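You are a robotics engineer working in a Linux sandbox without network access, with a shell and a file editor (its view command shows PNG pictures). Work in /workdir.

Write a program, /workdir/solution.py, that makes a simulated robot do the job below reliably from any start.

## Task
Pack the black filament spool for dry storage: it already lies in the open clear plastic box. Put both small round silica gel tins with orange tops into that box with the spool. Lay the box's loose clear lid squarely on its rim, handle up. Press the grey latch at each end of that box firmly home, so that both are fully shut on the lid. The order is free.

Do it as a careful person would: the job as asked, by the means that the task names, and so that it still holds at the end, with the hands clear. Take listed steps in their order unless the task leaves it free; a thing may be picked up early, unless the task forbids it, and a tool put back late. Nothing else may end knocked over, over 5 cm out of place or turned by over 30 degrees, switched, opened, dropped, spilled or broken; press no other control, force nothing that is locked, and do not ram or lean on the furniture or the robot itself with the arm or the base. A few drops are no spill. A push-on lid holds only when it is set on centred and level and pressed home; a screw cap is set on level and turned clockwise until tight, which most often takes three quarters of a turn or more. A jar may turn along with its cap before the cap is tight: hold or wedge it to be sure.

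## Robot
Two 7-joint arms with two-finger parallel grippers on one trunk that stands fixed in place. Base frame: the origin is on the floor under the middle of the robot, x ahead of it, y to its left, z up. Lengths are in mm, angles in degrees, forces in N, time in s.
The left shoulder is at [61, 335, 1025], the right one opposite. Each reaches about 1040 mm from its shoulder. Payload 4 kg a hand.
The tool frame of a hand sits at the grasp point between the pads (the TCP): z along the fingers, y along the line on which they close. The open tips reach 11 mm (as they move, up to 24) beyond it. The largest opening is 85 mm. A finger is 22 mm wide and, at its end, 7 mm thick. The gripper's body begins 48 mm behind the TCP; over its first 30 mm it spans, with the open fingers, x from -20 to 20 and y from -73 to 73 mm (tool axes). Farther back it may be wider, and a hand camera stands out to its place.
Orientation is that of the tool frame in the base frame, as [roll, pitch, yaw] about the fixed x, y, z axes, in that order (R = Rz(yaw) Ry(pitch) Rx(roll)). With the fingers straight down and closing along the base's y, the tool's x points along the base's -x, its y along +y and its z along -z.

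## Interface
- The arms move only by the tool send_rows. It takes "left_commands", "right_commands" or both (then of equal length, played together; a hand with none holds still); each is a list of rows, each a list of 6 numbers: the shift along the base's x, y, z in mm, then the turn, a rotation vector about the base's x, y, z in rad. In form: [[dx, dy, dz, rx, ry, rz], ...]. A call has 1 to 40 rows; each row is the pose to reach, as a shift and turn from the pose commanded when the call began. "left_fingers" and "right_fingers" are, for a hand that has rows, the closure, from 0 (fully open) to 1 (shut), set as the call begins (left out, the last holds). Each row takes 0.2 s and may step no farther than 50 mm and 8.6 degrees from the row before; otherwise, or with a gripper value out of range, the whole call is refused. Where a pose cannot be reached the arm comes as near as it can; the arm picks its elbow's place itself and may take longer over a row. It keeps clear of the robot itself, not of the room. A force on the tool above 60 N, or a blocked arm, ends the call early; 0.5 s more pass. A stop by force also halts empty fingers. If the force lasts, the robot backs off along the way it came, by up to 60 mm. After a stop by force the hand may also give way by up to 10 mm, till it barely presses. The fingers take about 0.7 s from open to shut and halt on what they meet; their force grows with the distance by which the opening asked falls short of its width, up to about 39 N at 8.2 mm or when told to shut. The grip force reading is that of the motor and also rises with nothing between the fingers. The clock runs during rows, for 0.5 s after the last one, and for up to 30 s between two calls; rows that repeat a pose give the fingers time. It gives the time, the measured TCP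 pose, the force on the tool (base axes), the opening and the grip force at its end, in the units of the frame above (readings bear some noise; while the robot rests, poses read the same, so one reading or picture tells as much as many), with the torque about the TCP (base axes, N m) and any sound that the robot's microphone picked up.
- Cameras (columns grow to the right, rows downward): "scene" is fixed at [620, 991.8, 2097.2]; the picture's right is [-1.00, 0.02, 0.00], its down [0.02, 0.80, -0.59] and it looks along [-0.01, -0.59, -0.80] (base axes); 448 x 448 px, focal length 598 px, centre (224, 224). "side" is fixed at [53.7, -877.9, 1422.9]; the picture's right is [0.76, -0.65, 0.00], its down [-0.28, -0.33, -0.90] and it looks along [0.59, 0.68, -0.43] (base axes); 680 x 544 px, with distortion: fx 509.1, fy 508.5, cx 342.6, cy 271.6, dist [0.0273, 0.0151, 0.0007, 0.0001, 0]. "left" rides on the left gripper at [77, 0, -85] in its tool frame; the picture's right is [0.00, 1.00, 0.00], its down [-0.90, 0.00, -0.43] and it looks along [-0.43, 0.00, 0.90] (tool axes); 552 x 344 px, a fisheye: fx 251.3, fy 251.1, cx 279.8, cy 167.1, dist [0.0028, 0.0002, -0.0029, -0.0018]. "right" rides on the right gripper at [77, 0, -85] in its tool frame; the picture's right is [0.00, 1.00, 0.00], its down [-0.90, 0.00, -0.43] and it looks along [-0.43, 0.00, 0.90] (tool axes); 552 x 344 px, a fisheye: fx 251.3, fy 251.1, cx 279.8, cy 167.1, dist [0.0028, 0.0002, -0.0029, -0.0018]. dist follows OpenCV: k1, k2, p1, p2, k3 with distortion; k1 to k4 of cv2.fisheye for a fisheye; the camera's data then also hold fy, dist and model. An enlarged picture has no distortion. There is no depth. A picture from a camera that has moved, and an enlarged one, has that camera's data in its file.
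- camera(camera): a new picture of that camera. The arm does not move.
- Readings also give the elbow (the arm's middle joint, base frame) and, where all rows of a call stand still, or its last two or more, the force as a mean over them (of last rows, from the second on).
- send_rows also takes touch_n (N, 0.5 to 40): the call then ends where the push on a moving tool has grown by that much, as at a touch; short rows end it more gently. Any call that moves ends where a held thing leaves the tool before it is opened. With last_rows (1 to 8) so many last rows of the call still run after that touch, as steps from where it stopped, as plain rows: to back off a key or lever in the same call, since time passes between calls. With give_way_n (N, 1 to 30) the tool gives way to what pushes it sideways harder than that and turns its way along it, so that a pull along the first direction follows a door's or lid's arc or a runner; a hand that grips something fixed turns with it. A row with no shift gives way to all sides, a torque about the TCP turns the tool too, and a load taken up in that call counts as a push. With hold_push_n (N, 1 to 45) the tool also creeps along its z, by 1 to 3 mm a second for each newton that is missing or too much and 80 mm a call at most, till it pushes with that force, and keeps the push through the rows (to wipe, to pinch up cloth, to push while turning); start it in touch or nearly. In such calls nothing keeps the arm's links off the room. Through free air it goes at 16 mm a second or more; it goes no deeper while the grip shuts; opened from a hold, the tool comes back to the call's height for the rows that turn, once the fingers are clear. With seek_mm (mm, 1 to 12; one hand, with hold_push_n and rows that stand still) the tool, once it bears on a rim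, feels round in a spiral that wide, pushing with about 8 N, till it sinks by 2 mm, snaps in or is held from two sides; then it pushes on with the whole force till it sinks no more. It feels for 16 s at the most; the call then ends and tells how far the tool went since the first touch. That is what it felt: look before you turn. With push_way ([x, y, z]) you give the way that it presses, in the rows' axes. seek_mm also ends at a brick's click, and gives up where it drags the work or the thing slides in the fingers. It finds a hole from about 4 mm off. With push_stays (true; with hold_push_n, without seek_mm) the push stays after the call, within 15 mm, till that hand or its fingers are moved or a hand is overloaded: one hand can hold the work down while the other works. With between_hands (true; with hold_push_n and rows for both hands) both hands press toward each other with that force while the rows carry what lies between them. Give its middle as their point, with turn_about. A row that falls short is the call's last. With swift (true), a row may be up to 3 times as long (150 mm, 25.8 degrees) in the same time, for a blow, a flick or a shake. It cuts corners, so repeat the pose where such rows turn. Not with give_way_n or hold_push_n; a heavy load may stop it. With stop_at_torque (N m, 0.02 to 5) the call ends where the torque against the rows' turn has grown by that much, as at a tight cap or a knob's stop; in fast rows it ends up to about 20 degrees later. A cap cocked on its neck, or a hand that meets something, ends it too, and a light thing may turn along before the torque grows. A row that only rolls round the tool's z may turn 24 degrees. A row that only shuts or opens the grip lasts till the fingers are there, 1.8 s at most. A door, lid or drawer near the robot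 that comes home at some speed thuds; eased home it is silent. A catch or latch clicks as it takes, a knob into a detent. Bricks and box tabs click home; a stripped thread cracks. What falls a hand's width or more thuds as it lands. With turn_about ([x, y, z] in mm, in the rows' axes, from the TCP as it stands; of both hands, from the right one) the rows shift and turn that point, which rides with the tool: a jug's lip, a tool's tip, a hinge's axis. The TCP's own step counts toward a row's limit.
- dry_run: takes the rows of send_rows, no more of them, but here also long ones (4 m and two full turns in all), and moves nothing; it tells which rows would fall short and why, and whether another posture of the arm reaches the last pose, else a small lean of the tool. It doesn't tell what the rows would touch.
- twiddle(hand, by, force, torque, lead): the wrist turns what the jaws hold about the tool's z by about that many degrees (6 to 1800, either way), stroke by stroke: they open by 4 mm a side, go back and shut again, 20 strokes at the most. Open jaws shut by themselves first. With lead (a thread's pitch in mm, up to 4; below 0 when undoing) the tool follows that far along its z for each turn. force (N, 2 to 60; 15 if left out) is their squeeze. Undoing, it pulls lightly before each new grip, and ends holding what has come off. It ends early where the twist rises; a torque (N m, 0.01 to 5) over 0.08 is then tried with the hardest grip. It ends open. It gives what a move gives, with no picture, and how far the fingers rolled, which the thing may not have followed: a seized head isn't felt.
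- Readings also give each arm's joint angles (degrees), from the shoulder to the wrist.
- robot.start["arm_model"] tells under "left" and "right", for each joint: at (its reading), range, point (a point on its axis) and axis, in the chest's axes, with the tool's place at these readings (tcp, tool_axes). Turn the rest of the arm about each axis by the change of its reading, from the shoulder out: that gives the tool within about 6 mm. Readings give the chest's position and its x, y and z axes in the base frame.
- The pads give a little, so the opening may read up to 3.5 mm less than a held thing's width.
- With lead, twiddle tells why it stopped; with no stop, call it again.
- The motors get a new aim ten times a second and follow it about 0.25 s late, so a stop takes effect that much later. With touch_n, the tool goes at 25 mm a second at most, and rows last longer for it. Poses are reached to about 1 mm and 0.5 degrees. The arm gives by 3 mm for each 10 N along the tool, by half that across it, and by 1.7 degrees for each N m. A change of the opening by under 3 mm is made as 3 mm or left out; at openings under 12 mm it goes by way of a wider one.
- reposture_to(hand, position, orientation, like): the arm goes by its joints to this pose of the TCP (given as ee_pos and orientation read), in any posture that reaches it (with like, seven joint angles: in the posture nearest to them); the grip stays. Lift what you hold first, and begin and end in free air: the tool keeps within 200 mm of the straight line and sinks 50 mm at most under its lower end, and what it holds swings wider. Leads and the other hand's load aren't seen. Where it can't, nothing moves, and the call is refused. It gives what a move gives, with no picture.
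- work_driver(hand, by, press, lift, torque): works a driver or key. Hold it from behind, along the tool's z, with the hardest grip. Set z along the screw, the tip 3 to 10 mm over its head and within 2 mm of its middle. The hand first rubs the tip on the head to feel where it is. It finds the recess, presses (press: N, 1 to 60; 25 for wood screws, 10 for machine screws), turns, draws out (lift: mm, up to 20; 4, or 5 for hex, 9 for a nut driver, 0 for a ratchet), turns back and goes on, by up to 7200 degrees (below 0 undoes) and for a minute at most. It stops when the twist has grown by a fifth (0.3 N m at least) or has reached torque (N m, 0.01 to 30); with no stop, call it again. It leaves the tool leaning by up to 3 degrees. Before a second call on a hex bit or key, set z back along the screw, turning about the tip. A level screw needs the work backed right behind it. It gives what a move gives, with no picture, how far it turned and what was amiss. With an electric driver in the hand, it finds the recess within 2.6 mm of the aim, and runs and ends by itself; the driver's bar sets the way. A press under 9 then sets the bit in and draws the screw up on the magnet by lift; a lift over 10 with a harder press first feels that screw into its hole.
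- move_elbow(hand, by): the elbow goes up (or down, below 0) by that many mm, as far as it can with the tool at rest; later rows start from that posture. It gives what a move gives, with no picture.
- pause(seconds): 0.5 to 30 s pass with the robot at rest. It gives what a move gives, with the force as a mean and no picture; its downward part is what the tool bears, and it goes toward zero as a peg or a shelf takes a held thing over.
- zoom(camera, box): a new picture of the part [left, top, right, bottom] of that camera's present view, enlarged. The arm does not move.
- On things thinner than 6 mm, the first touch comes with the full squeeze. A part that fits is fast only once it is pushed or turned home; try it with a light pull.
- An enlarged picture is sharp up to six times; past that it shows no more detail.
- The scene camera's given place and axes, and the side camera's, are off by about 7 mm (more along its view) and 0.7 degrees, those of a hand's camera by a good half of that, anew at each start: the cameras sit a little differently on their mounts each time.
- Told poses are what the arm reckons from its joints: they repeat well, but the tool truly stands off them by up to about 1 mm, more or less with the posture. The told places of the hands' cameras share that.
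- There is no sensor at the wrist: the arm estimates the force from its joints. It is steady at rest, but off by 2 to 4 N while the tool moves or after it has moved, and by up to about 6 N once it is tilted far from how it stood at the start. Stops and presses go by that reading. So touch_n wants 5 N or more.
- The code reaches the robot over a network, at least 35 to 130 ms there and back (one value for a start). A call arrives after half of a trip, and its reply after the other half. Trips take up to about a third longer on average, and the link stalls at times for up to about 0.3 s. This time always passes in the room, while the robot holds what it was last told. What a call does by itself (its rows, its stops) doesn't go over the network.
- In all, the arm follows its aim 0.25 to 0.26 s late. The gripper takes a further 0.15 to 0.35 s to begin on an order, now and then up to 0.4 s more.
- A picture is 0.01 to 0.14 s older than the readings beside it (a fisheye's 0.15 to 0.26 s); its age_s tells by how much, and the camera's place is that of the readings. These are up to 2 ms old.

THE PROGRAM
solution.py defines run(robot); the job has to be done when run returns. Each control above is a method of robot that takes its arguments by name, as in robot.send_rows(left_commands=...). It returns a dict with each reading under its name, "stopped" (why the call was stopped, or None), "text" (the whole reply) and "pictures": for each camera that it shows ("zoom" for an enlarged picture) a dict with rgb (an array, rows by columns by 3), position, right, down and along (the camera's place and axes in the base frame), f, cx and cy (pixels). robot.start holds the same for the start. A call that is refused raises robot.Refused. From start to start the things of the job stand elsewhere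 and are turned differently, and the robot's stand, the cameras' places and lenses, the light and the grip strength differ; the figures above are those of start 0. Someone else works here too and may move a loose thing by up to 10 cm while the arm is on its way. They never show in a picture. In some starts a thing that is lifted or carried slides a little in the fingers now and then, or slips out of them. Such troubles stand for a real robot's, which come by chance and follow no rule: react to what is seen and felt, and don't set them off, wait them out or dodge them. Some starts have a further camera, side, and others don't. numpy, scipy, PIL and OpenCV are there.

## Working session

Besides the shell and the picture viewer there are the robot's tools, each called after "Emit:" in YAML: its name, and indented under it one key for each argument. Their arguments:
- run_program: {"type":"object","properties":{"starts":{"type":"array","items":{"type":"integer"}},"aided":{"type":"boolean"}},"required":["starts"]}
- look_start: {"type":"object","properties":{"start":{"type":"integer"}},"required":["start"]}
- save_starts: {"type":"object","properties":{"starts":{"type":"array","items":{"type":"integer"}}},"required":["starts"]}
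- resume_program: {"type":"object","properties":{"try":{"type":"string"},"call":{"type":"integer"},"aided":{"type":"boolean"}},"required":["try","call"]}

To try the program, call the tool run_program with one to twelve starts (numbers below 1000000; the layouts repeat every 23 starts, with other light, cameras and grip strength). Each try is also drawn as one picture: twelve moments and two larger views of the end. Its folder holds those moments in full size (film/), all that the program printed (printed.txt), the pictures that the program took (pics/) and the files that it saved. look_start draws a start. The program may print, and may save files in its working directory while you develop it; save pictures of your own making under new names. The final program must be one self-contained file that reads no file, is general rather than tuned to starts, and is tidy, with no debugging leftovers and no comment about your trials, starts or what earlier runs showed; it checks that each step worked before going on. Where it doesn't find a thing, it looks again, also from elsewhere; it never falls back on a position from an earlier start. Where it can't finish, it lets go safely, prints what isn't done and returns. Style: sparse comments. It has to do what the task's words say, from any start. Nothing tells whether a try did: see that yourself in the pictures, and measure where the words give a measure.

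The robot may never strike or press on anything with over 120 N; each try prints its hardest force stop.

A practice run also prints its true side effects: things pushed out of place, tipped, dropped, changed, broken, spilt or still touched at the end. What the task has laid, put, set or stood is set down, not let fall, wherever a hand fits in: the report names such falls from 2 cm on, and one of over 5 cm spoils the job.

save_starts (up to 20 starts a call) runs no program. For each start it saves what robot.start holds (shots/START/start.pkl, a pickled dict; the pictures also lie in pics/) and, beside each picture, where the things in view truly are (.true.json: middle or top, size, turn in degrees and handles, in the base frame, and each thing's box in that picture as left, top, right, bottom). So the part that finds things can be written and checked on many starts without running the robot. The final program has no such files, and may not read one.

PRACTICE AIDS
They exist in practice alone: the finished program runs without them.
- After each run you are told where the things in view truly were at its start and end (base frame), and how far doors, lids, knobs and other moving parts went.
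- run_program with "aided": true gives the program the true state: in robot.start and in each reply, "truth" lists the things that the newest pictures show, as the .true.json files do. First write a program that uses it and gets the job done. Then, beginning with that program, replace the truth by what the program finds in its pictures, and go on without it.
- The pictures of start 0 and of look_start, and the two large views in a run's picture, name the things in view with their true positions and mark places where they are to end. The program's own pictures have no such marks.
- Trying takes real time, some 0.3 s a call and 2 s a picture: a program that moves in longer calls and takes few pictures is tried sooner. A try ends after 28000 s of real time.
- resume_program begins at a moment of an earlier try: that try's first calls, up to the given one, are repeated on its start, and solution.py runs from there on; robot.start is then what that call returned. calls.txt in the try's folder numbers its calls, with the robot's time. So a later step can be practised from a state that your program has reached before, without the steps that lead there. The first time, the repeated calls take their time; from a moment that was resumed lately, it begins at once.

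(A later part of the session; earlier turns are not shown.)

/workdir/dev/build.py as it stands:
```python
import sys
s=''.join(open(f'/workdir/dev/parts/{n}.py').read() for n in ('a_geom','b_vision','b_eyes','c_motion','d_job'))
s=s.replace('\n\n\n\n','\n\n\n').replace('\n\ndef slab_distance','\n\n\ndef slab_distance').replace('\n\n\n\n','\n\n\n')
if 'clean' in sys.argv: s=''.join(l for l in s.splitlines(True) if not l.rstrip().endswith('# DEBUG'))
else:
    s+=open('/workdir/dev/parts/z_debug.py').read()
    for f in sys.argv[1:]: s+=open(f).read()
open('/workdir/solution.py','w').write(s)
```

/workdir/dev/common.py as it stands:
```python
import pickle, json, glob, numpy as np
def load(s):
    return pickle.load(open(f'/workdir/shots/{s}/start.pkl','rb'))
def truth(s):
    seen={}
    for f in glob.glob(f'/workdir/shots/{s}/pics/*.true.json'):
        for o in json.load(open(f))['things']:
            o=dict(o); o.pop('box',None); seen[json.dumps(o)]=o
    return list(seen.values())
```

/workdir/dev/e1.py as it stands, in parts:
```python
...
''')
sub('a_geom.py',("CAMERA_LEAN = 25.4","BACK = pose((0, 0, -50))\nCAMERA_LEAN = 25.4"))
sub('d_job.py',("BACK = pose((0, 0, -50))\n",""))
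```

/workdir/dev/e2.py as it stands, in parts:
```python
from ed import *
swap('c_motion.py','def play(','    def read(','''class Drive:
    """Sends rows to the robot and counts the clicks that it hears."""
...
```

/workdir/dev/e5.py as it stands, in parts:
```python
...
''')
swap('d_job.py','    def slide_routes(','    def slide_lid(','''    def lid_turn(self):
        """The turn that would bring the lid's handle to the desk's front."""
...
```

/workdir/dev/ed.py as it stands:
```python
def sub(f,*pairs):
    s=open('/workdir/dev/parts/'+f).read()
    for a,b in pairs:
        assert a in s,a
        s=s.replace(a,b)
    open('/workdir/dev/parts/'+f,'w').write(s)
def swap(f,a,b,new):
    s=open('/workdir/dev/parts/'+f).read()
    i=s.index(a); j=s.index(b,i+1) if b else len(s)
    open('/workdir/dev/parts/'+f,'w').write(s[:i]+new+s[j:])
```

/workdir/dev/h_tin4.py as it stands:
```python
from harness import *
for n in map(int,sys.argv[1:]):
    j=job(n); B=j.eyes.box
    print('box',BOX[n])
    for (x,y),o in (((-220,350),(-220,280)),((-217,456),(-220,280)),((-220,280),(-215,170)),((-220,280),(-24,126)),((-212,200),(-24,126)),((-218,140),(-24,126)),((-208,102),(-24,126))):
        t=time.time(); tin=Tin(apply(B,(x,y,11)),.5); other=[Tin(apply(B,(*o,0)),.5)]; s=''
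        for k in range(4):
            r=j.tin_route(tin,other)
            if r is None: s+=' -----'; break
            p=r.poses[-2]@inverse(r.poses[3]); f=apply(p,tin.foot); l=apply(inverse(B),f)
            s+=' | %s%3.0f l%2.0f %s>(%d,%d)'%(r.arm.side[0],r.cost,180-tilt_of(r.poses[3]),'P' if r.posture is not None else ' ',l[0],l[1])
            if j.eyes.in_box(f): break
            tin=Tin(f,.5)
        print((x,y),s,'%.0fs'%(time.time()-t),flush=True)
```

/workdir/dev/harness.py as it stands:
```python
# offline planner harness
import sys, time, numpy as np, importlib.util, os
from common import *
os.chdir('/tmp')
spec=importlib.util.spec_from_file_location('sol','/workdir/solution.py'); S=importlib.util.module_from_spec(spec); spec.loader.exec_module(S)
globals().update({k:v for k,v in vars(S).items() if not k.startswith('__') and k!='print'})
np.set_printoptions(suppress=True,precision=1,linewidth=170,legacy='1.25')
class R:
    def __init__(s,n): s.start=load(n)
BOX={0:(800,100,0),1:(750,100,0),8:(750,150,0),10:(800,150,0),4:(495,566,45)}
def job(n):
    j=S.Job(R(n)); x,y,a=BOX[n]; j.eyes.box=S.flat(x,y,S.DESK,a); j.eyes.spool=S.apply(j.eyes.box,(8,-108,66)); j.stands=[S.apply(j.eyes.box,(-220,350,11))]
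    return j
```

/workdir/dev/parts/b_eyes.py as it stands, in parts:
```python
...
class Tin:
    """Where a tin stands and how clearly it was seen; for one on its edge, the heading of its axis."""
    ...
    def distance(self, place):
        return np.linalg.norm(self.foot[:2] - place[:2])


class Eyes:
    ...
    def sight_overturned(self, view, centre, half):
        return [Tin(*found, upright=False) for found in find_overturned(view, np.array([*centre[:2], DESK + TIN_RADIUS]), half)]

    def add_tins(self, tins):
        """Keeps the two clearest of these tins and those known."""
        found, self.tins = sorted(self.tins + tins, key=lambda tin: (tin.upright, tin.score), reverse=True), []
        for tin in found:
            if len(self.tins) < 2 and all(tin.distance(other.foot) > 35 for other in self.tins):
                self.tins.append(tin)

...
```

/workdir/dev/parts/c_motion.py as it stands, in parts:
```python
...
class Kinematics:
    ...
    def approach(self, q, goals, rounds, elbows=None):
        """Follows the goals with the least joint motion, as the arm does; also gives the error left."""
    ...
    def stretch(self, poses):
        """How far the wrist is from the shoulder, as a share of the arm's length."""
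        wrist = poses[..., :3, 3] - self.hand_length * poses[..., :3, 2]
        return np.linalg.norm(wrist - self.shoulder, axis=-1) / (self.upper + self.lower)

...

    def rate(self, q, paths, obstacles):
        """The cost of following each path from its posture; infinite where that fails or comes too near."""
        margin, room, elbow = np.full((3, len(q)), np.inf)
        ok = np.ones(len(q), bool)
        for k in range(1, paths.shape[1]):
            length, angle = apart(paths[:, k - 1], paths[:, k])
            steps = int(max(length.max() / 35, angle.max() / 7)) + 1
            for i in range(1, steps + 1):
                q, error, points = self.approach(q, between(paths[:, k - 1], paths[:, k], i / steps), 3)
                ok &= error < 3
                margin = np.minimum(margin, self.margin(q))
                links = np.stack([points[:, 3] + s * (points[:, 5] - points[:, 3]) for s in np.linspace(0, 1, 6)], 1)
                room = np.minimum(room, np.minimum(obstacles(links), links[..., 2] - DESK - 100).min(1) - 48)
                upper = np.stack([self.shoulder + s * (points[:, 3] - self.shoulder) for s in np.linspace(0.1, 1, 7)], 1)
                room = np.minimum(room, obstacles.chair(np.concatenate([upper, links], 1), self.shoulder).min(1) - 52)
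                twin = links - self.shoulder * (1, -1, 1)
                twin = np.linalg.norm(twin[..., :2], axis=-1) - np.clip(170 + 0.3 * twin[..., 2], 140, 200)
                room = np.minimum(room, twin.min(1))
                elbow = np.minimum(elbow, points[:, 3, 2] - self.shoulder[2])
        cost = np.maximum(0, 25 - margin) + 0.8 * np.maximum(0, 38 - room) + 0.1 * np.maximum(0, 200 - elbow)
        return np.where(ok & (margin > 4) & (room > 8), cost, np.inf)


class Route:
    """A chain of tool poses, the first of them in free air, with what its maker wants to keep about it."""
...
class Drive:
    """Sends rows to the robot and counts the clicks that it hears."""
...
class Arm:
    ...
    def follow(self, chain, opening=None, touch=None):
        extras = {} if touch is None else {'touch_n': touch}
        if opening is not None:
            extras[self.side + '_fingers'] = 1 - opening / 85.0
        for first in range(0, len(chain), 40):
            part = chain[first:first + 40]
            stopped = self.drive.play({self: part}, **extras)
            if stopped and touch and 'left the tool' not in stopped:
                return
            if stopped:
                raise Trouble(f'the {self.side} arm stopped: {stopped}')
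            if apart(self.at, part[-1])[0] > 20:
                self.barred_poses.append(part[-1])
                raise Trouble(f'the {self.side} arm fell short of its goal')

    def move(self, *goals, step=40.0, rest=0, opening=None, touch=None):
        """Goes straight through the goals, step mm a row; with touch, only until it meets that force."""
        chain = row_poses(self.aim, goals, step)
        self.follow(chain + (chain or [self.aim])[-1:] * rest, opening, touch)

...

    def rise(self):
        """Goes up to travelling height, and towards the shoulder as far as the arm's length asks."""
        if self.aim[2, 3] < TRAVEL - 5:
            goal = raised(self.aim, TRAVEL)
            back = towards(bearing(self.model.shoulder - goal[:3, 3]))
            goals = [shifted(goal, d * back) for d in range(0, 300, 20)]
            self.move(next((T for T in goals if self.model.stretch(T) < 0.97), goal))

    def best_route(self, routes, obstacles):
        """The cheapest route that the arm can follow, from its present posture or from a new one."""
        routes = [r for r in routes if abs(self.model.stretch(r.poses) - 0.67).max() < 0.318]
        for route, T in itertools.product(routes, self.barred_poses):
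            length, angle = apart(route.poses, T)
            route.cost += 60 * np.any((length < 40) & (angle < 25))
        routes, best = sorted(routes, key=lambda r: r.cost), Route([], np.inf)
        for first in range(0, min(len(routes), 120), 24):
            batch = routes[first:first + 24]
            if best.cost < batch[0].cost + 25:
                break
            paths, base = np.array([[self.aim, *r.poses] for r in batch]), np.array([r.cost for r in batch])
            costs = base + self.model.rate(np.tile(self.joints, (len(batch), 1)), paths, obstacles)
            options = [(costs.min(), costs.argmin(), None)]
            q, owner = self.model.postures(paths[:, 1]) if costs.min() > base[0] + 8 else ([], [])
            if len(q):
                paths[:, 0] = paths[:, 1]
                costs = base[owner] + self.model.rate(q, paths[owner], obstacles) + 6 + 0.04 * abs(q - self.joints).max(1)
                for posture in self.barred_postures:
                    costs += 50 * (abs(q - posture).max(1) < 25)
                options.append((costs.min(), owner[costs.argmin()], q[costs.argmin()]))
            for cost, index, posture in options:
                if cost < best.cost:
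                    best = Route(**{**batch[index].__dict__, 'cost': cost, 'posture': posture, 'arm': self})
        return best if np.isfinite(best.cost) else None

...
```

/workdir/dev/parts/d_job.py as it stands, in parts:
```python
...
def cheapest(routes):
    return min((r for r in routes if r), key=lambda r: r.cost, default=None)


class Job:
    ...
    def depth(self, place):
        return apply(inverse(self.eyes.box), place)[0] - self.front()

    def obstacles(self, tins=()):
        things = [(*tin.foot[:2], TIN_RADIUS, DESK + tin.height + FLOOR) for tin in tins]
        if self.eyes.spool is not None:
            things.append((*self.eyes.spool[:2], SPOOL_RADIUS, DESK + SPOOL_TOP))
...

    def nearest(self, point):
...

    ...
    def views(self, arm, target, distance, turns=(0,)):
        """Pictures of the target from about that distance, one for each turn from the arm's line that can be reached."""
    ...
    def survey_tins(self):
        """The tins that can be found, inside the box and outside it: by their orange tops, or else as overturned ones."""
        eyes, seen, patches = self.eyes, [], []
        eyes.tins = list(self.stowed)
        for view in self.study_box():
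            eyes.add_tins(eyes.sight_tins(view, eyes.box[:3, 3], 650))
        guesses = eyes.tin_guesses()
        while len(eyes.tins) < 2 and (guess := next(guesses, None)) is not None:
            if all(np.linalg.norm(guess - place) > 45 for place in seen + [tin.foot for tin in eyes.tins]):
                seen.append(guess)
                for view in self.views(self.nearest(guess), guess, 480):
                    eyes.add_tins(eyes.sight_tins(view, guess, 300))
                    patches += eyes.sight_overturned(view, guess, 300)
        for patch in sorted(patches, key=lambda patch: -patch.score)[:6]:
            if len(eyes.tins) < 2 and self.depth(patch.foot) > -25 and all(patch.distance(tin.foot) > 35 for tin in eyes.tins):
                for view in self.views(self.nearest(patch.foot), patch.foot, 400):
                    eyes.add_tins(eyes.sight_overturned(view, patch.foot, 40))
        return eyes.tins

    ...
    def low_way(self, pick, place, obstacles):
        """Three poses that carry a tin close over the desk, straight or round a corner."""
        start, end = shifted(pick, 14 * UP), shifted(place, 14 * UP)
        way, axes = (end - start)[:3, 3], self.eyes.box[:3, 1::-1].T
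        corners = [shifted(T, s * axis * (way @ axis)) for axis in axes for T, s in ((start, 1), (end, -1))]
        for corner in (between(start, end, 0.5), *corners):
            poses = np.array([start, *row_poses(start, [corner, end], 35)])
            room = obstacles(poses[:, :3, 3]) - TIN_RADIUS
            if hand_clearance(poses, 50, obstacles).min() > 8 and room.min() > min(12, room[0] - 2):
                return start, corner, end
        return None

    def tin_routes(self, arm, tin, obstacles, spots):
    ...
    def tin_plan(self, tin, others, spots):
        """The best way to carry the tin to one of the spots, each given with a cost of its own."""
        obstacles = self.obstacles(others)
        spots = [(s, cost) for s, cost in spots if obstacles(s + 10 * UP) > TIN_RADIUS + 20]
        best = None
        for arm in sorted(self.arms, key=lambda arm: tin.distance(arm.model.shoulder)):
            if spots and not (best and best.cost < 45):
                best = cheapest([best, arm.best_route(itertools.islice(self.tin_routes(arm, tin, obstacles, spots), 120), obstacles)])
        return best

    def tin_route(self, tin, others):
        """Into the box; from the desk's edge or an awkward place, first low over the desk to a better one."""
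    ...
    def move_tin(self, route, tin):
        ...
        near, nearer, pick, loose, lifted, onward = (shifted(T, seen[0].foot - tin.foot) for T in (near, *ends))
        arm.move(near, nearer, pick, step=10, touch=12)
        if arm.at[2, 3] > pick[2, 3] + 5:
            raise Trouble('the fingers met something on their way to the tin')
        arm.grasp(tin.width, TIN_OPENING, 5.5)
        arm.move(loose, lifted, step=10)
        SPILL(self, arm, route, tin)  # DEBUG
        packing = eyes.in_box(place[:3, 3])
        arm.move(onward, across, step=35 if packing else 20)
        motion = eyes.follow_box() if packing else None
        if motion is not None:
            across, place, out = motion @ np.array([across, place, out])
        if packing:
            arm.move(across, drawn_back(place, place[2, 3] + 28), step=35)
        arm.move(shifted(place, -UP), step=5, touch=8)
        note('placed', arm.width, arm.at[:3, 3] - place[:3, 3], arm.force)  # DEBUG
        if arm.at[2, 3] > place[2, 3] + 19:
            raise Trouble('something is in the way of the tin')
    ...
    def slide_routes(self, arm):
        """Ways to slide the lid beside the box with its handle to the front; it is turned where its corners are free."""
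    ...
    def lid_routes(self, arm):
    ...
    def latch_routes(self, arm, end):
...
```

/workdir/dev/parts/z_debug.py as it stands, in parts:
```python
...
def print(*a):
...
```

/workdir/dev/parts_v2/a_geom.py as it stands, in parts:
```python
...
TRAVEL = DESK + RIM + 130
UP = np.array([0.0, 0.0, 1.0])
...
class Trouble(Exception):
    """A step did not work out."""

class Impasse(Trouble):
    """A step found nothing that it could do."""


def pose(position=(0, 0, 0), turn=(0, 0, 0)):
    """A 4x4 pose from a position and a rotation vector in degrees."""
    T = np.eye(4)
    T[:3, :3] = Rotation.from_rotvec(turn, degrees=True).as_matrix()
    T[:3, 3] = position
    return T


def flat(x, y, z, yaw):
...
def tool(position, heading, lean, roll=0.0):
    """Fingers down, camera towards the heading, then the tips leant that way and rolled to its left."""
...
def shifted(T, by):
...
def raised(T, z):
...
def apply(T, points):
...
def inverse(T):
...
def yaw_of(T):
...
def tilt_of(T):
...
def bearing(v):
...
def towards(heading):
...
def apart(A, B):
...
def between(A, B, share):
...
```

```bash
cd /workdir/dev; cp -r parts parts_v3; python3 build.py; cat > h_j6.py <<'E'
from harness import *
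def trace(r):
    m=r.arm.model; q=(r.arm.joints if r.posture is None else r.posture)[None]; P=list(r.poses) if r.posture is not None else [r.arm.aim,*r.poses]
    out=[]
    for A,B in zip(P,P[1:]):
        l,a=apart(A,B); n=int(max(l/10,a/2))+1; j6=[];dq=[]
        for i in range(1,n+1):
            q2=m.approach(q,between(A,B,i/n)[None],3)[0]; dq.append(abs(q2-q).max()); q=q2; j6.append(q[0,5])
        out.append(int(min(j6,key=abs)))
    return out
if __name__=='__main__':
  for n,locs in ((8,[(-20,-500,-90),(-50,-500,-90),(-30,-480,83)]),(0,[(-20,-500,-90),(-50,-500,-90)]),(1,[(-20,-500,-90),(-50,-500,-90)]),(10,[(-20,-500,-90),(-50,-500,-90)]),(4,[(-20,-500,-90),(-50,-500,-90)])):
    j=job(n); B=j.eyes.box
    for x,y,a in locs:
        j.eyes.lid=B@flat(x,y,0,a); t=time.time()
        r=cheapest(arm.best_route(j.lid_routes(arm),j.obstacles()) for arm in j.arms)
        print(BOX[n],(x,y,a),'carry',r and (r.arm.side,round(r.cost),r.lean,trace(r)),flush=True)
        if a>0:
            s=cheapest(arm.best_route(j.slide_routes(arm),j.obstacles()) for arm in j.arms); print('slide',s.cost,trace(s))
    j.lidded=True
    for arm,end in zip(j.arms,(1,-1)):
        r=arm.best_route(j.latch_routes(arm,end),j.obstacles()); print('  latch',arm.side,round(r.cost),trace(r))
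E
timeout 550 python3 h_j6.py
```

```text
(750, 150, 0) (-20, -500, -90) carry ('right', 38, (30, -1, 0), [-71, -81, -82, -85, -65, -27, 0, 5, 6])
(750, 150, 0) (-50, -500, -90) carry ('right', 41, (40, 1, 0), [83, 82, 82, 84, 78, 42, 0, 2, 7])
(750, 150, 0) (-30, -480, 83) carry None
slide 27.171053158439115 [57, 54, 55, 33, 33, 35, 40, 46, 54, 62, 70, 85]
  latch left 49 [87, 82, 82, 83, 82, 82, 82, 81, 81]
  latch right 14 [68, 61, 62, 62, 62, 62, 62, 61, 61]
(800, 100, 0) (-20, -500, -90) carry ('right', 30, (20, -1, 0), [-48, -75, -76, -80, -46, -15, 0, 33, 34])
(800, 100, 0) (-50, -500, -90) carry ('right', 33, (30, -1, 0), [-65, -79, -80, -83, -59, -24, 0, 15, 15])
  latch left 39 [73, 68, 68, 68, 68, 68, 67, 67, 66]
  latch right 17 [70, 64, 65, 65, 65, 64, 64, 63, 62]
(750, 100, 0) (-20, -500, -90) carry ('right', 42, (30, -1, 0), [-47, -58, -60, -63, -42, -20, -15, -20, -21])
(750, 100, 0) (-50, -500, -90) carry ('right', 48, (30, -1, 0), [-48, -61, -63, -66, -44, -20, -20, -30, -30])
  latch left 35 [85, 80, 80, 80, 80, 80, 79, 78, 78]
  latch right 12 [80, 77, 71, 71, 71, 71, 70, 70, 69, 68]
(800, 150, 0) (-20, -500, -90) carry ('right', 27, (20, -1, 0), [-54, -75, -76, -80, -51, -18, 0, 31, 32])
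(800, 150, 0) (-50, -500, -90) carry ('right', 31, (30, -1, 0), [-70, -78, -79, -82, -64, -27, 0, 13, 13])
  latch left 47 [90, 85, 85, 85, 85, 85, 85, 84, 84]
  latch right 12 [73, 71, 65, 65, 65, 65, 64, 64, 63, 62]
(495, 566, 45) (-20, -500, -90) carry ('left', 23, (30, -1, 0), [34, 44, 45, 46, 35, 37, 77, 86, 87])
(495, 566, 45) (-50, -500, -90) carry ('left', 23, (30, -1, 0), [37, 44, 45, 47, 37, 40, 78, 85, 86])
  latch left 23 [74, 63, 64, 65, 65, 65, 64, 63, 62]
  latch right 43 [51, 46, 47, 47, 47, 46, 46, 45, 44]
```

```bash
cd /workdir/dev; sed -i 's/out.append(int(min(j6,key=abs)))/out.append((int(min(j6,key=abs)),int(3.5*max(dq))))/' h_j6.py; timeout 550 python3 h_j6.py | grep carry
cat > /tmp/x.py <<'E'
import sys; sys.path.insert(0,'/workdir/dev')
from h_j6 import *
j=job(0); a=j.arms[0]
r=Route([tool((572,273,1080),7.5,30),tool((574,274,837),7.5,30),tool((574,274,767),7.5,30),tool((730,494,781),0,30)]); r.arm=a; r.posture=np.array([73,24,86,100,-31,50,14.])
print(trace(r))
E
python3 /tmp/x.py
```

```text
(750, 150, 0) (-20, -500, -90) carry ('right', 38, (30, -1, 0), [(-71, 6), (-81, 4), (-82, 4), (-85, 4), (-65, 6), (-27, 12), (0, 10), (5, 4), (6, 4)])
(750, 150, 0) (-50, -500, -90) carry ('right', 41, (40, 1, 0), [(83, 6), (82, 3), (82, 4), (84, 4), (78, 6), (42, 7), (0, 8), (2, 5), (7, 5)])
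(750, 150, 0) (-30, -480, 83) carry None
(800, 100, 0) (-20, -500, -90) carry ('right', 30, (20, -1, 0), [(-48, 8), (-75, 5), (-76, 4), (-80, 4), (-46, 7), (-15, 8), (0, 14), (33, 3), (34, 3)])
(800, 100, 0) (-50, -500, -90) carry ('right', 33, (30, -1, 0), [(-65, 7), (-79, 4), (-80, 4), (-83, 4), (-59, 7), (-24, 10), (0, 11), (15, 3), (15, 4)])
(750, 100, 0) (-20, -500, -90) carry ('right', 42, (30, -1, 0), [(-47, 9), (-58, 4), (-60, 4), (-63, 4), (-42, 10), (-20, 22), (-15, 23), (-20, 9), (-21, 4)])
(750, 100, 0) (-50, -500, -90) carry ('right', 48, (30, -1, 0), [(-48, 10), (-61, 4), (-63, 4), (-66, 4), (-44, 10), (-20, 23), (-20, 16), (-30, 8), (-30, 4)])
(800, 150, 0) (-20, -500, -90) carry ('right', 27, (20, -1, 0), [(-54, 7), (-75, 4), (-76, 4), (-80, 4), (-51, 7), (-18, 8), (0, 14), (31, 3), (32, 3)])
(800, 150, 0) (-50, -500, -90) carry ('right', 31, (30, -1, 0), [(-70, 6), (-78, 4), (-79, 4), (-82, 4), (-64, 6), (-27, 10), (0, 11), (13, 4), (13, 4)])
(495, 566, 45) (-20, -500, -90) carry ('left', 23, (30, -1, 0), [(34, 10), (44, 5), (45, 3), (46, 4), (35, 9), (37, 7), (77, 5), (86, 3), (87, 3)])
(495, 566, 45) (-50, -500, -90) carry ('left', 23, (30, -1, 0), [(37, 9), (44, 5), (45, 3), (47, 4), (37, 8), (40, 7), (78, 5), (85, 3), (86, 3)])
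[(0, 41), (-7, 48), (0, 6)]
```

```bash
cd /workdir/dev; sed -n 28,52p ../runs/029_start4/calls.txt | tr '\n' ';'; echo; grep -n -A12 SPILL ../runs/029_start4/log.txt | head -40; cat > e_at.py <<'E'

def run(robot):
    np.set_printoptions(suppress=True, precision=0, legacy='1.25')
    d = Drive(robot); L = Arm(d, 'left')
    builtins.print(L.joints, L.at[:3, 3], yaw_of(L.at), 180 - tilt_of(L.at), robot.start['left_elbow'], robot.start['text'][:300])
    for k in range(2):
        try:
            L.rise()
        except Trouble as t:
            builtins.print(t)
        builtins.print(L.joints, L.at[:3, 3], yaw_of(L.at), 180 - tilt_of(L.at))
E
python3 build.py e_at.py
```

```text
28 69.7 s camera;29 73.4 s send_rows;30 75.6 s send_rows;31 77.2 s send_rows;32 80.9 s send_rows;33 83.1 s send_rows;34 84.2 s send_rows;35 85.6 s send_rows;36 87.4 s send_rows;37 88.4 s send_rows;38 89.2 s send_rows;39 91.6 s send_rows;40 92.6 s send_rows;41 94.6 s send_rows;42 95.7 s send_rows;43 96.5 s send_rows;44 98.1 s send_rows;45 99.4 s send_rows;46 100.4 s send_rows;47 101.2 s send_rows;48 102.4 s send_rows;49 103.2 s send_rows;50 104.0 s send_rows;51 104.9 s send_rows;52 105.9 s send_rows;
38:   77 SPILL <174.9 801.0 834.1 |82.5> <174.9 801.0 834.1 |82.5> 62
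39-   84 PRINT The left arm fell short of its goal.
40-   88 PRINT While backing off, the left arm fell short of its goal.
41-   89 PRINT While backing off, the left arm fell short of its goal.
42-   89 view left [495 564 980] 0 [<399.3 513.4 1259.4 |27.8> 13.5 [79 19.0 140 84 -27.4 85 28.5]]
43-   92 PRINT The left arm fell short of its goal.
44-   95 PRINT While backing off, the left arm fell short of its goal.
45-   95 view left [495 564 980] 0 [<399.3 513.4 1259.4 |27.8> 13.2 [79 19.0 140 84 -27.4 85 28.5]]
46-   96 PRINT The left arm fell short of its goal.
47-   98 PRINT While backing off, the left arm fell short of its goal.
48-   98 view left [495 564 980] 0 [<399.3 513.4 1259.4 |27.8> 13.0 [79 19.0 140 84 -27.4 85 28.5]]
49-   99 PRINT The left arm fell short of its goal.
50-  101 PRINT While backing off, the left arm fell short of its goal.
--
103:  157 SPILL <169.5 767.1 834.1 |105.0> <169.5 767.1 834.1 |105.0> 62
104-  164 PRINT The left arm fell short of its goal.
105-  168 PRINT While backing off, the left arm fell short of its goal.
106-  169 PRINT While backing off, the left arm fell short of its goal.
107-  169 view left [497 565 980] 0 [<400.8 514.4 1259.4 |27.8> 13.8 [78 18.9 139 84 -27.5 84 28.5]]
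108-  170 PRINT The left arm fell short of its goal.
109-  171 PRINT While backing off, the left arm fell short of its goal.
110-  171 view left [497 565 980] 0 [<400.8 514.4 1259.4 |27.8> 13.7 [78 18.9 139 84 -27.5 84 28.5]]
111-  172 PRINT The left arm fell short of its goal.
112-  174 PRINT While backing off, the left arm fell short of its goal.
113-  174 view left [497 565 980] 0 [<400.8 514.4 1259.4 |27.8> 13.5 [78 18.9 139 84 -27.5 84 28.5]]
114-  175 PRINT The left arm fell short of its goal.
115-  177 PRINT While backing off, the left arm fell short of its goal.
```

Emit:
resume_program:
  try: "029_start4"
  call: 35

```text
start 4: the program ran to its end; ended at 88 s after 2 calls; force stops 0; side effects: silica was dropped, not set down; silica gel tin was let fall 7 cm into its place; picture: runs/033_start4/film.png
truly, at the start (base frame, mm): silica gel tin middle [92.0, 658.0, 751.0], turned -45.0 degrees; low storage box top [495.0, 566.0, 744.0], turned 45.0 degrees; silica gel tin middle [195.0, 559.0, 751.0], turned -41.0 degrees; low storage box lid middle [834.0, 198.0, 765.0], turned -45.0 degrees; low storage box rim top [495.0, 566.0, 980.0], turned 45.0 degrees; low storage box front latch middle [695.0, 366.0, 950.0], turned to 70.0 degrees (shut 0.0, open 70.0); low storage box back latch middle [295.0, 765.0, 950.0], turned to 70.0 degrees (shut 0.0, open 70.0)
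truly, at the end (base frame, mm): silica gel tin middle [168.0, 769.0, 754.0], turned -59.0 degrees; low storage box top [495.0, 566.0, 744.0], turned 45.0 degrees; silica gel tin middle [195.0, 559.0, 751.0], turned -41.0 degrees; low storage box lid middle [834.0, 198.0, 765.0], turned -45.0 degrees; low storage box rim top [495.0, 566.0, 980.0], turned 45.0 degrees; low storage box front latch middle [695.0, 366.0, 950.0], turned to 70.0 degrees (shut 0.0, open 70.0); low storage box back latch middle [295.0, 765.0, 950.0], turned to 70.0 degrees (shut 0.0, open 70.0); mouse middle [110.0, 923.0, 761.0], turned -20.0 degrees; mouse mat middle [170.0, 926.0, 741.0], turned -42.0 degrees; low storage box middle [495.0, 566.0, 860.0], turned 45.0 degrees
truly, parts that move: low storage box front latch turns from 0 (shut) to 70 (open) degrees: 70 at the start, 70 to 70 on the way, 70 at the end; low storage box back latch turns from 0 (shut) to 70 (open) degrees: 70 at the start, 70 to 70 on the way, 70 at the end; keyboard right key slides from 0 (shut) to 4 (open) mm: -0 at the start, -0 to -0 on the way, -0 at the end; keyboard down key slides from 0 (shut) to 4 (open) mm: -0 at the start, -0 to -0 on the way, -0 at the end
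[ 95. -72. 162.  36.  11. 118.  -9.] [175. 801. 845.] 82.20000000000002 44.50079921947926 [113.1, 728.1, 1152.9] t: 85.6
left_ee_pos: [174.8, 801.4, 845.3]
left_orientation: [179.7, 44.5, 82.2]
left_ft_force: [0.1, 0.5, -0.3]
left_mean force: [0.11, 0.46, -0.26]
left_moment: [-0.2, 0.09, -0.1]
left_width: 74.4
left_gripper_force: 0.0
left_joint angles: [95.1, -72.5, 161.9, 35.5, 11.2, 117.6, -9.0]
left_elbow: 
the left arm fell short of its goal
[ 94. -67. 161.  41.  11. 117. -10.] [172. 792. 887.] 82.8 43.20037171571437
the left arm fell short of its goal
[ 98. -63. 176.  42.   1. 117.  -4.] [171. 786. 904.] 82.60000000000001 43.000374325604355
```

```bash
cd /workdir/dev; python3 - <<'E'
from ed import *
sub('a_geom.py',('''class Impasse(Trouble):
    """A step found nothing that it could do."""
''','''class Impasse(Trouble):
    """A step found nothing that it could do."""


class Shortfall(Trouble):
    """An arm could not reach a pose."""
'''))
sub('c_motion.py',("raise Trouble(f'the {self.side} arm fell short of its goal')","raise Shortfall(f'the {self.side} arm fell short of its goal')"))
swap('c_motion.py','    def rise(self):','    def best_route','''    def rise(self, upright=0.0):
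        """Goes up to travelling height; as far as the arm asks for it, also towards the shoulder and upright."""
        if self.aim[2, 3] < TRAVEL - 5:
            goal = raised(between(self.aim, tool((0, 0, 0), yaw_of(self.aim), 0), upright), TRAVEL)
            goal[:2, 3] = self.aim[:2, 3]
            back = towards(bearing(self.model.shoulder - goal[:3, 3]))
            goals = [shifted(goal, d * back) for d in range(0, 300, 20)]
            try:
                self.move(next((T for T in goals if self.model.stretch(T) < 0.97), goal))
            except Shortfall:
                if upright == 1:
                    raise
                self.rise(upright + 0.5)

''')
sub('c_motion.py',("""            goal = raised(between(self.aim, tool((0, 0, 0), yaw_of(self.aim), 0), upright), TRAVEL)
            goal[:2, 3] = self.aim[:2, 3]
""","""            goal = raised(between(self.aim, tool(self.aim[:3, 3], yaw_of(self.aim), 0), upright), TRAVEL)
"""))
E
python3 build.py e_at.py; grep -n 'look#\|patch\|tins' ../runs/029_start8/log.txt | sed -n '/ 268 /,$p' | head -5; awk '$1>=268' ../runs/029_start8/log.txt | cut -c1-200 | head -70
```

```text
  268   >> call 123 ['heard: thud'] stopped in row 7 (left hand): the held thing left the tool; the commanded pose i
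  268 PRINT The left arm stopped: stopped in row 7 (left hand): the held thing left the tool; the commanded pose is now the measured one.
  274 view left [750 153 980] 0 [<644.8 180.3 1259.4 |-14.8> 4.0 None]
  278 look#32 call 129 study_box.views left [l tin [725 278 755] -92 ] [l tin [672 450 754] 132 ] [x lid [700 -337 765] -94 ] [x rim [750 150 980] 0.00 ] [latch [750 -132 950]  70] [latch [750 432 950
  278 box seen <749.5 152.5 740.0 |0.0> 0.77
  278 box fit left <749.8 152.5 740.0 |0.0> [0.77] [0.75] {-1: 70, 1: 70}
  278 tins [[[725 281] 0.43]]
  278 look#33 call 130 survey_tins.tin_guesses scene [l tin [725 278 755] -92 ] [l tin [672 450 754] 132 ] [x lid [700 -337 765] -94 ] [x rim [750 150 980] 0.00 ] [latch [750 -132 950]  70] [latch [75
  278 tins [[[726 269] 0.44] [[533 -514] 0.17] [[522 -596] 0.11] [[879 358] 0.09] [[523 -299] 0.09]]
  278 view right [533 -514 740] 0 [<488.4 -497.1 1115.9 |-20.9> 1.10 None]
  285 look#34 call 132 survey_tins.views right [l tin [725 278 755] -92 ] [l tin [672 450 754] 132 ] [x lid [700 -337 765] -94 ] [x rim [750 150 980] 0.00 ] [latch [750 -132 950]  70] [latch [750 432 
  285 tins []
  285 patch [547 -487] 0.60 6.0 16.3 -95 0.76
  285 view right [522 -596 740] 0 [<480.0 -572.1 1115.9 |-29.6> 0.00 None]
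  287 look#35 call 134 survey_tins.views right [l tin [725 278 755] -92 ] [l tin [672 450 754] 132 ] [x lid [700 -337 765] -94 ] [x rim [750 150 980] 0.00 ] [latch [750 -132 950]  70] [latch [750 432 
  287 tins []
  287 look#36 call 135 survey_tins.tin_guesses side [l tin [725 278 755] -92 ] [l tin [672 450 754] 132 ] [x lid [700 -337 765] -94 ] [x rim [750 150 980] 0.00 ] [latch [750 -132 950]  70] [latch [750
  287 tins [[[738 295] 0.16]]
  287 view left [700 552 740] 0 [<654.0 537.0 1115.9 |18.8> 0.00 None]
  292 look#37 call 137 survey_tins.views left [l tin [725 278 755] -92 ] [l tin [672 450 754] 132 ] [x lid [700 -337 765] -94 ] [x rim [750 150 980] 0.00 ] [latch [750 -132 950]  70] [latch [750 432 9
  292 tins [[[725 282] 0.24]]
  292 patch [671 453] 1.00 12.7 12.9 -60 1.00
  292 view left [550 452 740] 0 [<502.8 441.2 1115.9 |13.5> 0.00 None]
  294 look#38 call 139 survey_tins.views left [l tin [725 278 755] -92 ] [l tin [672 450 754] 132 ] [x lid [700 -337 765] -94 ] [x rim [750 150 980] 0.00 ] [latch [750 -132 950]  70] [latch [750 432 9
  294 tins [[[726 278] 0.44] [[643 316] 0.08]]
  294 patch [670 453] 1.00 12.4 13.4 -84 1.00
  294 view left [750 22.5 740] 0 [<635.9 74.2 1097.7 |-24.4> 4.0 None]
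  298 look#39 call 141 survey_tins.views left [l tin [725 278 755] -92 ] [l tin [672 450 754] 132 ] [x lid [700 -337 765] -94 ] [x rim [750 150 980] 0.00 ] [latch [750 -132 950]  70] [latch [750 432 9
  298 tins [[[725 281] 0.41]]
  298 patch [938 -147] 0.68 4.9 16.0 -45.5 0.89
  298 patch [574 -163] 0.64 7.0 15.2 -90 0.86
  298 view left [550 152 740] 0 [<504.8 169.2 1115.9 |-20.5> 0.00 None]
  302 look#40 call 144 survey_tins.views left [l tin [725 278 755] -92 ] [l tin [672 450 754] 132 ] [x lid [700 -337 765] -94 ] [x rim [750 150 980] 0.00 ] [latch [750 -132 950]  70] [latch [750 432 9
  302 tins [[[726 281] 0.44]]
  302 patch [489 -158] 0.92 14.1 14.4 -105 0.98
  302 patch [628 -160] 0.61 12.8 14.2 -154 0.84
  302 view right [550 -148 740] 0 [<505.1 -164.8 1115.9 |21.0> 0.00 None]
  306 look#41 call 146 survey_tins.views right [l tin [725 278 755] -92 ] [l tin [672 450 754] 132 ] [x lid [700 -337 765] -94 ] [x rim [750 150 980] 0.00 ] [latch [750 -132 950]  70] [latch [750 432 
  306 tins [[[643 -20.4] 0.10]]
  306 patch [551 -162] 0.63 5.3 16.4 -95 0.85
  306 view right [750 -297 740] 0 [<702.1 -300.1 1115.9 |3.1> 0.00 None]
  309 look#42 call 148 survey_tins.views right [l tin [725 278 755] -92 ] [l tin [672 450 754] 132 ] [x lid [700 -337 765] -94 ] [x rim [750 150 980] 0.00 ] [latch [750 -132 950]  70] [latch [750 432 
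  309 tins []
  309 patch [936 10.3] 0.86 11.2 13.6 -77 0.57
  309 view left [670 453 740] 0 [<622.5 443.7 1095.9 |10.9> 6.0 None]
  312 look#43 call 150 survey_tins.views left [l tin [725 278 755] -92 ] [l tin [672 450 754] 132 ] [x lid [700 -337 765] -94 ] [x rim [750 150 980] 0.00 ] [latch [750 -132 950]  70] [latch [750 432 9
  312 view left [671 453 740] 0 [<623.7 443.4 1095.9 |10.9> 6.0 None]
  315 look#44 call 153 survey_tins.views left [l tin [725 278 755] -92 ] [l tin [672 450 754] 132 ] [x lid [700 -337 765] -94 ] [x rim [750 150 980] 0.00 ] [latch [750 -132 950]  70] [latch [750 432 9
  315 view right [628 -160 740] 0 [<582.4 -174.5 1095.9 |17.1> 6.0 None]
  318 look#45 call 155 survey_tins.views right [l tin [725 278 755] -92 ] [l tin [672 450 754] 132 ] [x lid [700 -337 765] -94 ] [x rim [750 150 980] 0.00 ] [latch [750 -132 950]  70] [latch [750 432 
  318 PRINT A tin was not found.
  319 view left [750 153 980] 0 [<644.9 180.3 1259.4 |-14.8> 4.0 None]
  323 look#46 call 159 study_box.views left [l tin [725 278 755] -92 ] [l tin [672 450 754] 132 ] [x lid [700 -337 765] -94 ] [x rim [750 150 980] 0.00 ] [latch [750 -132 950]  70] [latch [750 432 950
  323 box seen <749.4 152.0 740.0 |0.1> 0.76
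  323 box fit left <749.5 151.9 740.0 |0.1> [0.76] [0.74] {-1: 70, 1: 70}
  323 tins [[[725 280] 0.43]]
  323 look#47 call 160 survey_tins.tin_guesses scene [l tin [725 278 755] -92 ] [l tin [672 450 754] 132 ] [x lid [700 -337 765] -94 ] [x rim [750 150 980] 0.00 ] [latch [750 -132 950]  70] [latch [75
  323 tins [[[726 269] 0.44] [[536 -514] 0.16] [[524 -597] 0.12] [[879 357] 0.09]]
  323 view right [536 -514 740] 0 [<490.7 -497.0 1115.9 |-20.8> 0.00 None]
  329 look#48 call 162 survey_tins.views right [l tin [725 278 755] -92 ] [l tin [672 450 754] 132 ] [x lid [700 -337 765] -94 ] [x rim [750 150 980] 0.00 ] [latch [750 -132 950]  70] [latch [750 432 
  329 tins []
  329 view right [524 -597 740] 0 [<482.0 -573.5 1115.9 |-29.7> 0.00 None]
  331 look#49 call 164 survey_tins.views right [l tin [725 278 755] -92 ] [l tin [672 450 754] 132 ] [x lid [700 -337 765] -94 ] [x rim [750 150 980] 0.00 ] [latch [750 -132 950]  70] [latch [750 432 
  331 tins []
  331 patch [621 -868] 0.61 8.0 15.6 -175 0.96
  331 look#50 call 165 survey_tins.tin_guesses side [l tin [725 278 755] -92 ] [l tin [672 450 754] 132 ] [x lid [700 -337 765] -94 ] [x rim [750 150 980] 0.00 ] [latch [750 -132 950]  70] [latch [750
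  331 tins [[[738 295] 0.16]]
  331 view left [699 552 740] 0 [<653.2 536.4 1115.9 |18.7> 0.00 None]
  335 look#51 call 167 survey_tins.views left [l tin [725 278 755] -92 ] [l tin [672 450 754] 132 ] [x lid [700 -337 765] -94 ] [x rim [750 150 980] 0.00 ] [latch [750 -132 950]  70] [latch [750 432 9
  335 tins [[[726 281] 0.24]]
```

Emit:
resume_program:
  try: "029_start4"
  call: 35

```text
start 4: the program ran to its end; ended at 91 s after 3 calls; force stops 0; side effects: silica was dropped, not set down; silica gel tin was let fall 7 cm into its place; picture: runs/034_start4/film.png
truly, at the start (base frame, mm): silica gel tin middle [92.0, 658.0, 751.0], turned -45.0 degrees; low storage box top [495.0, 566.0, 744.0], turned 45.0 degrees; silica gel tin middle [195.0, 559.0, 751.0], turned -41.0 degrees; low storage box lid middle [834.0, 198.0, 765.0], turned -45.0 degrees; low storage box rim top [495.0, 566.0, 980.0], turned 45.0 degrees; low storage box front latch middle [695.0, 366.0, 950.0], turned to 70.0 degrees (shut 0.0, open 70.0); low storage box back latch middle [295.0, 765.0, 950.0], turned to 70.0 degrees (shut 0.0, open 70.0)
truly, at the end (base frame, mm): silica gel tin middle [168.0, 769.0, 754.0], turned -59.0 degrees; low storage box top [495.0, 566.0, 744.0], turned 45.0 degrees; silica gel tin middle [195.0, 559.0, 751.0], turned -41.0 degrees; low storage box lid middle [834.0, 198.0, 765.0], turned -45.0 degrees; low storage box rim top [495.0, 566.0, 980.0], turned 45.0 degrees; low storage box front latch middle [695.0, 366.0, 950.0], turned to 70.0 degrees (shut 0.0, open 70.0); low storage box back latch middle [295.0, 765.0, 950.0], turned to 70.0 degrees (shut 0.0, open 70.0); mouse middle [110.0, 923.0,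 761.0], turned -20.0 degrees; mouse mat middle [170.0, 926.0, 741.0], turned -42.0 degrees
truly, parts that move: low storage box front latch turns from 0 (shut) to 70 (open) degrees: 70 at the start, 70 to 70 on the way, 70 at the end; low storage box back latch turns from 0 (shut) to 70 (open) degrees: 70 at the start, 70 to 70 on the way, 70 at the end
[ 95. -72. 162.  36.  11. 118.  -9.] [175. 801. 845.] 82.20000000000002 44.50079921947926 [113.1, 728.1, 1152.9] t: 85.6
left_ee_pos: [174.8, 801.4, 845.3]
left_orientation: [179.7, 44.5, 82.2]
left_ft_force: [0.1, 0.5, -0.3]
left_mean force: [0.11, 0.46, -0.26]
left_moment: [-0.2, 0.09, -0.1]
left_width: 74.4
left_gripper_force: 0.0
left_joint angles: [95.1, -72.5, 161.9, 35.5, 11.2, 117.6, -9.0]
left_elbow: 
[ 84. -24. 152.  68.  11.  91. -12.] [ 172.  790. 1110.] 82.5 0.10000000000019327
[ 84. -24. 152.  68.  11.  91. -12.] [ 172.  790. 1110.] 82.5 0.10000000000019327
```

```bash
cd /workdir/dev; python3 - <<'E'
from ed import *
sub('d_job.py',("""        for patch in sorted(patches, key=lambda patch: -patch.score)[:6]:
            if len(eyes.tins) < 2 and self.depth(patch.foot) > -25 and all(patch.distance(tin.foot) > 35 for tin in eyes.tins):
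                for view in self.views(self.nearest(patch.foot), patch.foot, 400):
                    eyes.add_tins(eyes.sight_overturned(view, patch.foot, 40))
""","""        patches = sorted((patch for patch in patches if self.depth(patch.foot) > -25), key=lambda patch: -patch.score)
        for patch, aside in itertools.product(patches[:6], (0, 110)):
            if len(eyes.tins) < 2 and all(patch.distance(tin.foot) > 35 for tin in eyes.tins):
                target = patch.foot + aside * towards(bearing(patch.foot - eyes.box[:3, 3]))
                for view in self.views(self.nearest(target), target, 400):
                    eyes.add_tins(eyes.sight_overturned(view, patch.foot, 40))
"""),
("start, end = shifted(pick, 14 * UP), shifted(place, 14 * UP)","start, end = shifted(pick, 24 * UP), shifted(place, 24 * UP)"),
("""        arm.move(onward, across, step=35 if packing else 20)
""","""        arm.move(onward, across, step=35 if packing else 20, rest=2)
"""),
("best = cheapest([best, arm.best_route(itertools.islice(self.tin_routes(arm, tin, obstacles, spots), 120), obstacles)])",
 "routes = itertools.islice(self.tin_routes(arm, tin, obstacles, spots), 120)\n                best = cheapest([best, arm.best_route(routes, obstacles, bend=28)])"))
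sub('c_motion.py',
('''    def rate(self, q, paths, obstacles):
        """The cost of following each path from its posture; infinite where that fails or comes too near."""
        margin, room, elbow = np.full((3, len(q)), np.inf)''','''    def rate(self, q, paths, obstacles, bend):
        """The cost of following each path from its posture with the wrist bent; infinite where that fails or comes too near."""
        margin, room, elbow, wrist = np.full((4, len(q)), np.inf)'''),
("""                margin = np.minimum(margin, self.margin(q))
""","""                margin, wrist = np.minimum(margin, self.margin(q)), np.minimum(wrist, abs(q[:, 5]))
"""),
("""        cost = np.maximum(0, 25 - margin) + 0.8 * np.maximum(0, 38 - room) + 0.1 * np.maximum(0, 200 - elbow)
""","""        cost = np.array([1, 0.8, 0.1, 4]) @ np.maximum(0, [25 - margin, 38 - room, 200 - elbow, bend - wrist])
"""),
("def best_route(self, routes, obstacles):","def best_route(self, routes, obstacles, bend=0):"),
("(len(batch), 1)), paths, obstacles)","(len(batch), 1)), paths, obstacles, bend)"),
("self.model.rate(q, paths[owner], obstacles) +","self.model.rate(q, paths[owner], obstacles, bend) +"))
E
python3 build.py; (timeout 560 python3 h_tin4.py 0 8 > o0.txt &  timeout 560 python3 h_tin4.py 4 1 > o1.txt; wait); cat o0.txt o1.txt
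```

```text
box (800, 100, 0)
(-220, 350)  | l 52 l20 P>(-59,395) | l 27 l30 P>(50,74) 7s
(-217, 456)  | l 47 l20 P>(-59,395) | l 27 l30 P>(50,74) 7s
(-220, 280)  | l 48 l20 P>(-60,395) | l 27 l30 P>(49,74) 7s
(-220, 280)  | l 46 l20 P>(-60,395) | l 26 l30 P>(25,49) 5s
(-212, 200)  | l 60 l30 P>(-60,395) | l 26 l30 P>(25,49) 6s
(-218, 140)  | l 56 l30 P>(-60,395) | l 26 l30 P>(25,49) 6s
(-208, 102)  | l 62 l30 P>(-60,395) | l 26 l30 P>(25,49) 5s
box (750, 150, 0)
(-220, 350)  | l 52 l20 P>(-60,395) | l 28 l30 P>(75,99) 8s
(-217, 456)  | l 47 l30 P>(-60,395) | l 28 l30 P>(75,99) 8s
(-220, 280)  | l 50 l20 P>(-60,395) | l 28 l30 P>(75,99) 8s
(-220, 280)  | l 46 l20 P>(-60,395) | l 24 l20 P>(0,50) 6s
(-212, 200)  | l 60 l20 P>(-60,395) | l 24 l20 P>(0,50) 6s
(-218, 140)  | l 67 l30 P>(-60,395) | l 24 l20 P>(0,50) 6s
(-208, 102)  | l 61 l20 P>(-60,395) | l 24 l20 P>(0,50) 6s
box (495, 566, 45)
(-220, 350)  | l 32 l 0 P>(-60,395) | l  6 l 0  >(-50,125) 7s
(-217, 456)  | l 17 l 0  >(-60,395) | l  6 l 0  >(-50,125) 6s
(-220, 280)  | l 31 l20  >(-60,395) | l  6 l 0  >(-50,125) 7s
(-220, 280)  | l 32 l20  >(-60,395) | l  8 l 0  >(-25,50) 5s
(-212, 200)  | l 79 l40  >(-60,395) | l  8 l 0  >(-25,50) 5s
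(-218, 140)  | l 66 l58 P>(51,152) 4s
(-208, 102)  | l 67 l58 P>(51,152) 4s
box (750, 100, 0)
(-220, 350)  | l 46 l20 P>(-60,395) | l 21 l30 P>(75,99) 8s
(-217, 456)  | l 39 l20 P>(-60,395) | l 21 l30 P>(75,99) 8s
(-220, 280)  | l 44 l20 P>(-60,395) | l 21 l30 P>(75,100) 8s
(-220, 280)  | l 41 l20 P>(-60,395) | l 18 l20 P>(0,50) 6s
(-212, 200)  | l 52 l20 P>(-60,395) | l 18 l20 P>(0,50) 6s
(-218, 140)  | l 54 l30 P>(-60,395) | l 18 l20 P>(0,50) 6s
(-208, 102)  | l 56 l20 P>(-60,395) | l 18 l20 P>(0,50) 6s
```

```bash
cd /workdir/dev; cat > h_tin5.py <<'E'
from harness import *
for n in map(int,sys.argv[1:]):
    j=job(n); B=j.eyes.box
    print('box',BOX[n])
    for y in (260,300,340,480,600):
        s=''
        for x in (-170,-80,0,90):
            tin=Tin(apply(B,(x,y,11)),.5); other=[Tin(apply(B,(0,100,0)),.5)]
            r=j.tin_route(tin,other)
            if r is None: s+=' | ---------------'; continue
            p=r.poses[-2]@inverse(r.poses[3]); f=apply(p,tin.foot); l=apply(inverse(B),f)
            s+=' | %s%3.0f l%2.0f>(%3d,%3d)'%(r.arm.side[0],r.cost,180-tilt_of(r.poses[3]),l[0],l[1])
        print(y,s,flush=True)
E
(timeout 560 python3 h_tin5.py 0 8 > o0.txt &  timeout 560 python3 h_tin5.py 4 1 > o1.txt; wait); cat o0.txt o1.txt
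```

```text
box (800, 100, 0)
260  | l 72 l40>(-59,395) | l122 l40>(-60,394) | --------------- | ---------------
300  | l 53 l30>(-60,395) | l 75 l40>(-59,395) | l 55 l58>( 77, 99) | l 74 l58>( 77, 99)
340  | l 49 l20>(-60,395) | l 39 l40>( 75, 74) | l 49 l58>( 77, 99) | l 59 l58>( 77, 99)
480  | l 48 l20>(-60,395) | l 27 l30>( 74,125) | l 33 l40>( 75, 99) | l 39 l50>( 76,100)
600  | l 55 l30>(-60,394) | l 33 l40>( 75, 99) | l 39 l50>( 76, 99) | l 51 l58>( 77,100)
box (750, 150, 0)
260  | l 68 l30>(-60,395) | l291 l40>(-220,  0) | --------------- | ---------------
300  | l 48 l30>(-60,395) | l 71 l30>(-60,395) | l 57 l58>( 77, 99) | l 84 l58>( 77, 73)
340  | l 43 l20>(-60,394) | l 32 l40>( 75, 99) | l 54 l58>( 77,100) | l 64 l50>( 76, 74)
480  | l 47 l20>(-60,395) | l 26 l30>( 74,100) | l 23 l30>( 75,100) | l 35 l40>( 75,100)
600  | l 56 l30>(-59,395) | l 34 l40>( 75,100) | l 37 l50>( 76,100) | l 51 l58>( 77, 76)
box (495, 566, 45)
260  | l 40 l40>(-60,395) | l 68 l40>(-60,395) | l 85 l50>( 76,100) | l102 l50>( 76,100)
300  | l 33 l20>(-60,394) | l 44 l40>(-60,395) | l 58 l40>(-60,395) | l 64 l40>(-60,395)
340  | l 23 l20>(-60,395) | l 30 l30>(-60,395) | l 38 l20>(-60,395) | l 42 l30>(-60,394)
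480  | l 20 l10>(-60,395) | l 14 l20>( 74,124) | l 13 l20>( 74,125) | l 12 l20>( 74,124)
600  | l 23 l 0>(-60,395) | l 12 l20>( 74,124) | l 12 l20>( 74,125) | l 13 l30>( 49,149)
box (750, 100, 0)
260  | l 63 l40>(-60,395) | l104 l40>(-60,395) | --------------- | ---------------
300  | l 43 l30>(-60,395) | l 66 l40>(-60,395) | l 51 l58>( 77, 99) | l 67 l58>( 77, 73)
340  | l 38 l20>(-60,394) | l 30 l40>( 75, 99) | l 65 l40>(-60,394) | l 51 l50>( 76, 74)
480  | l 38 l10>(-60,395) | l 23 l30>( 74, 99) | l 24 l30>( 75, 99) | l 29 l40>( 75, 99)
600  | l 45 l30>(-60,395) | l 29 l30>( 75, 99) | l 28 l40>( 75, 99) | l 40 l50>( 76,100)
```

```bash
cd /workdir/dev; python3 build.py
```

```text
(no output)
```

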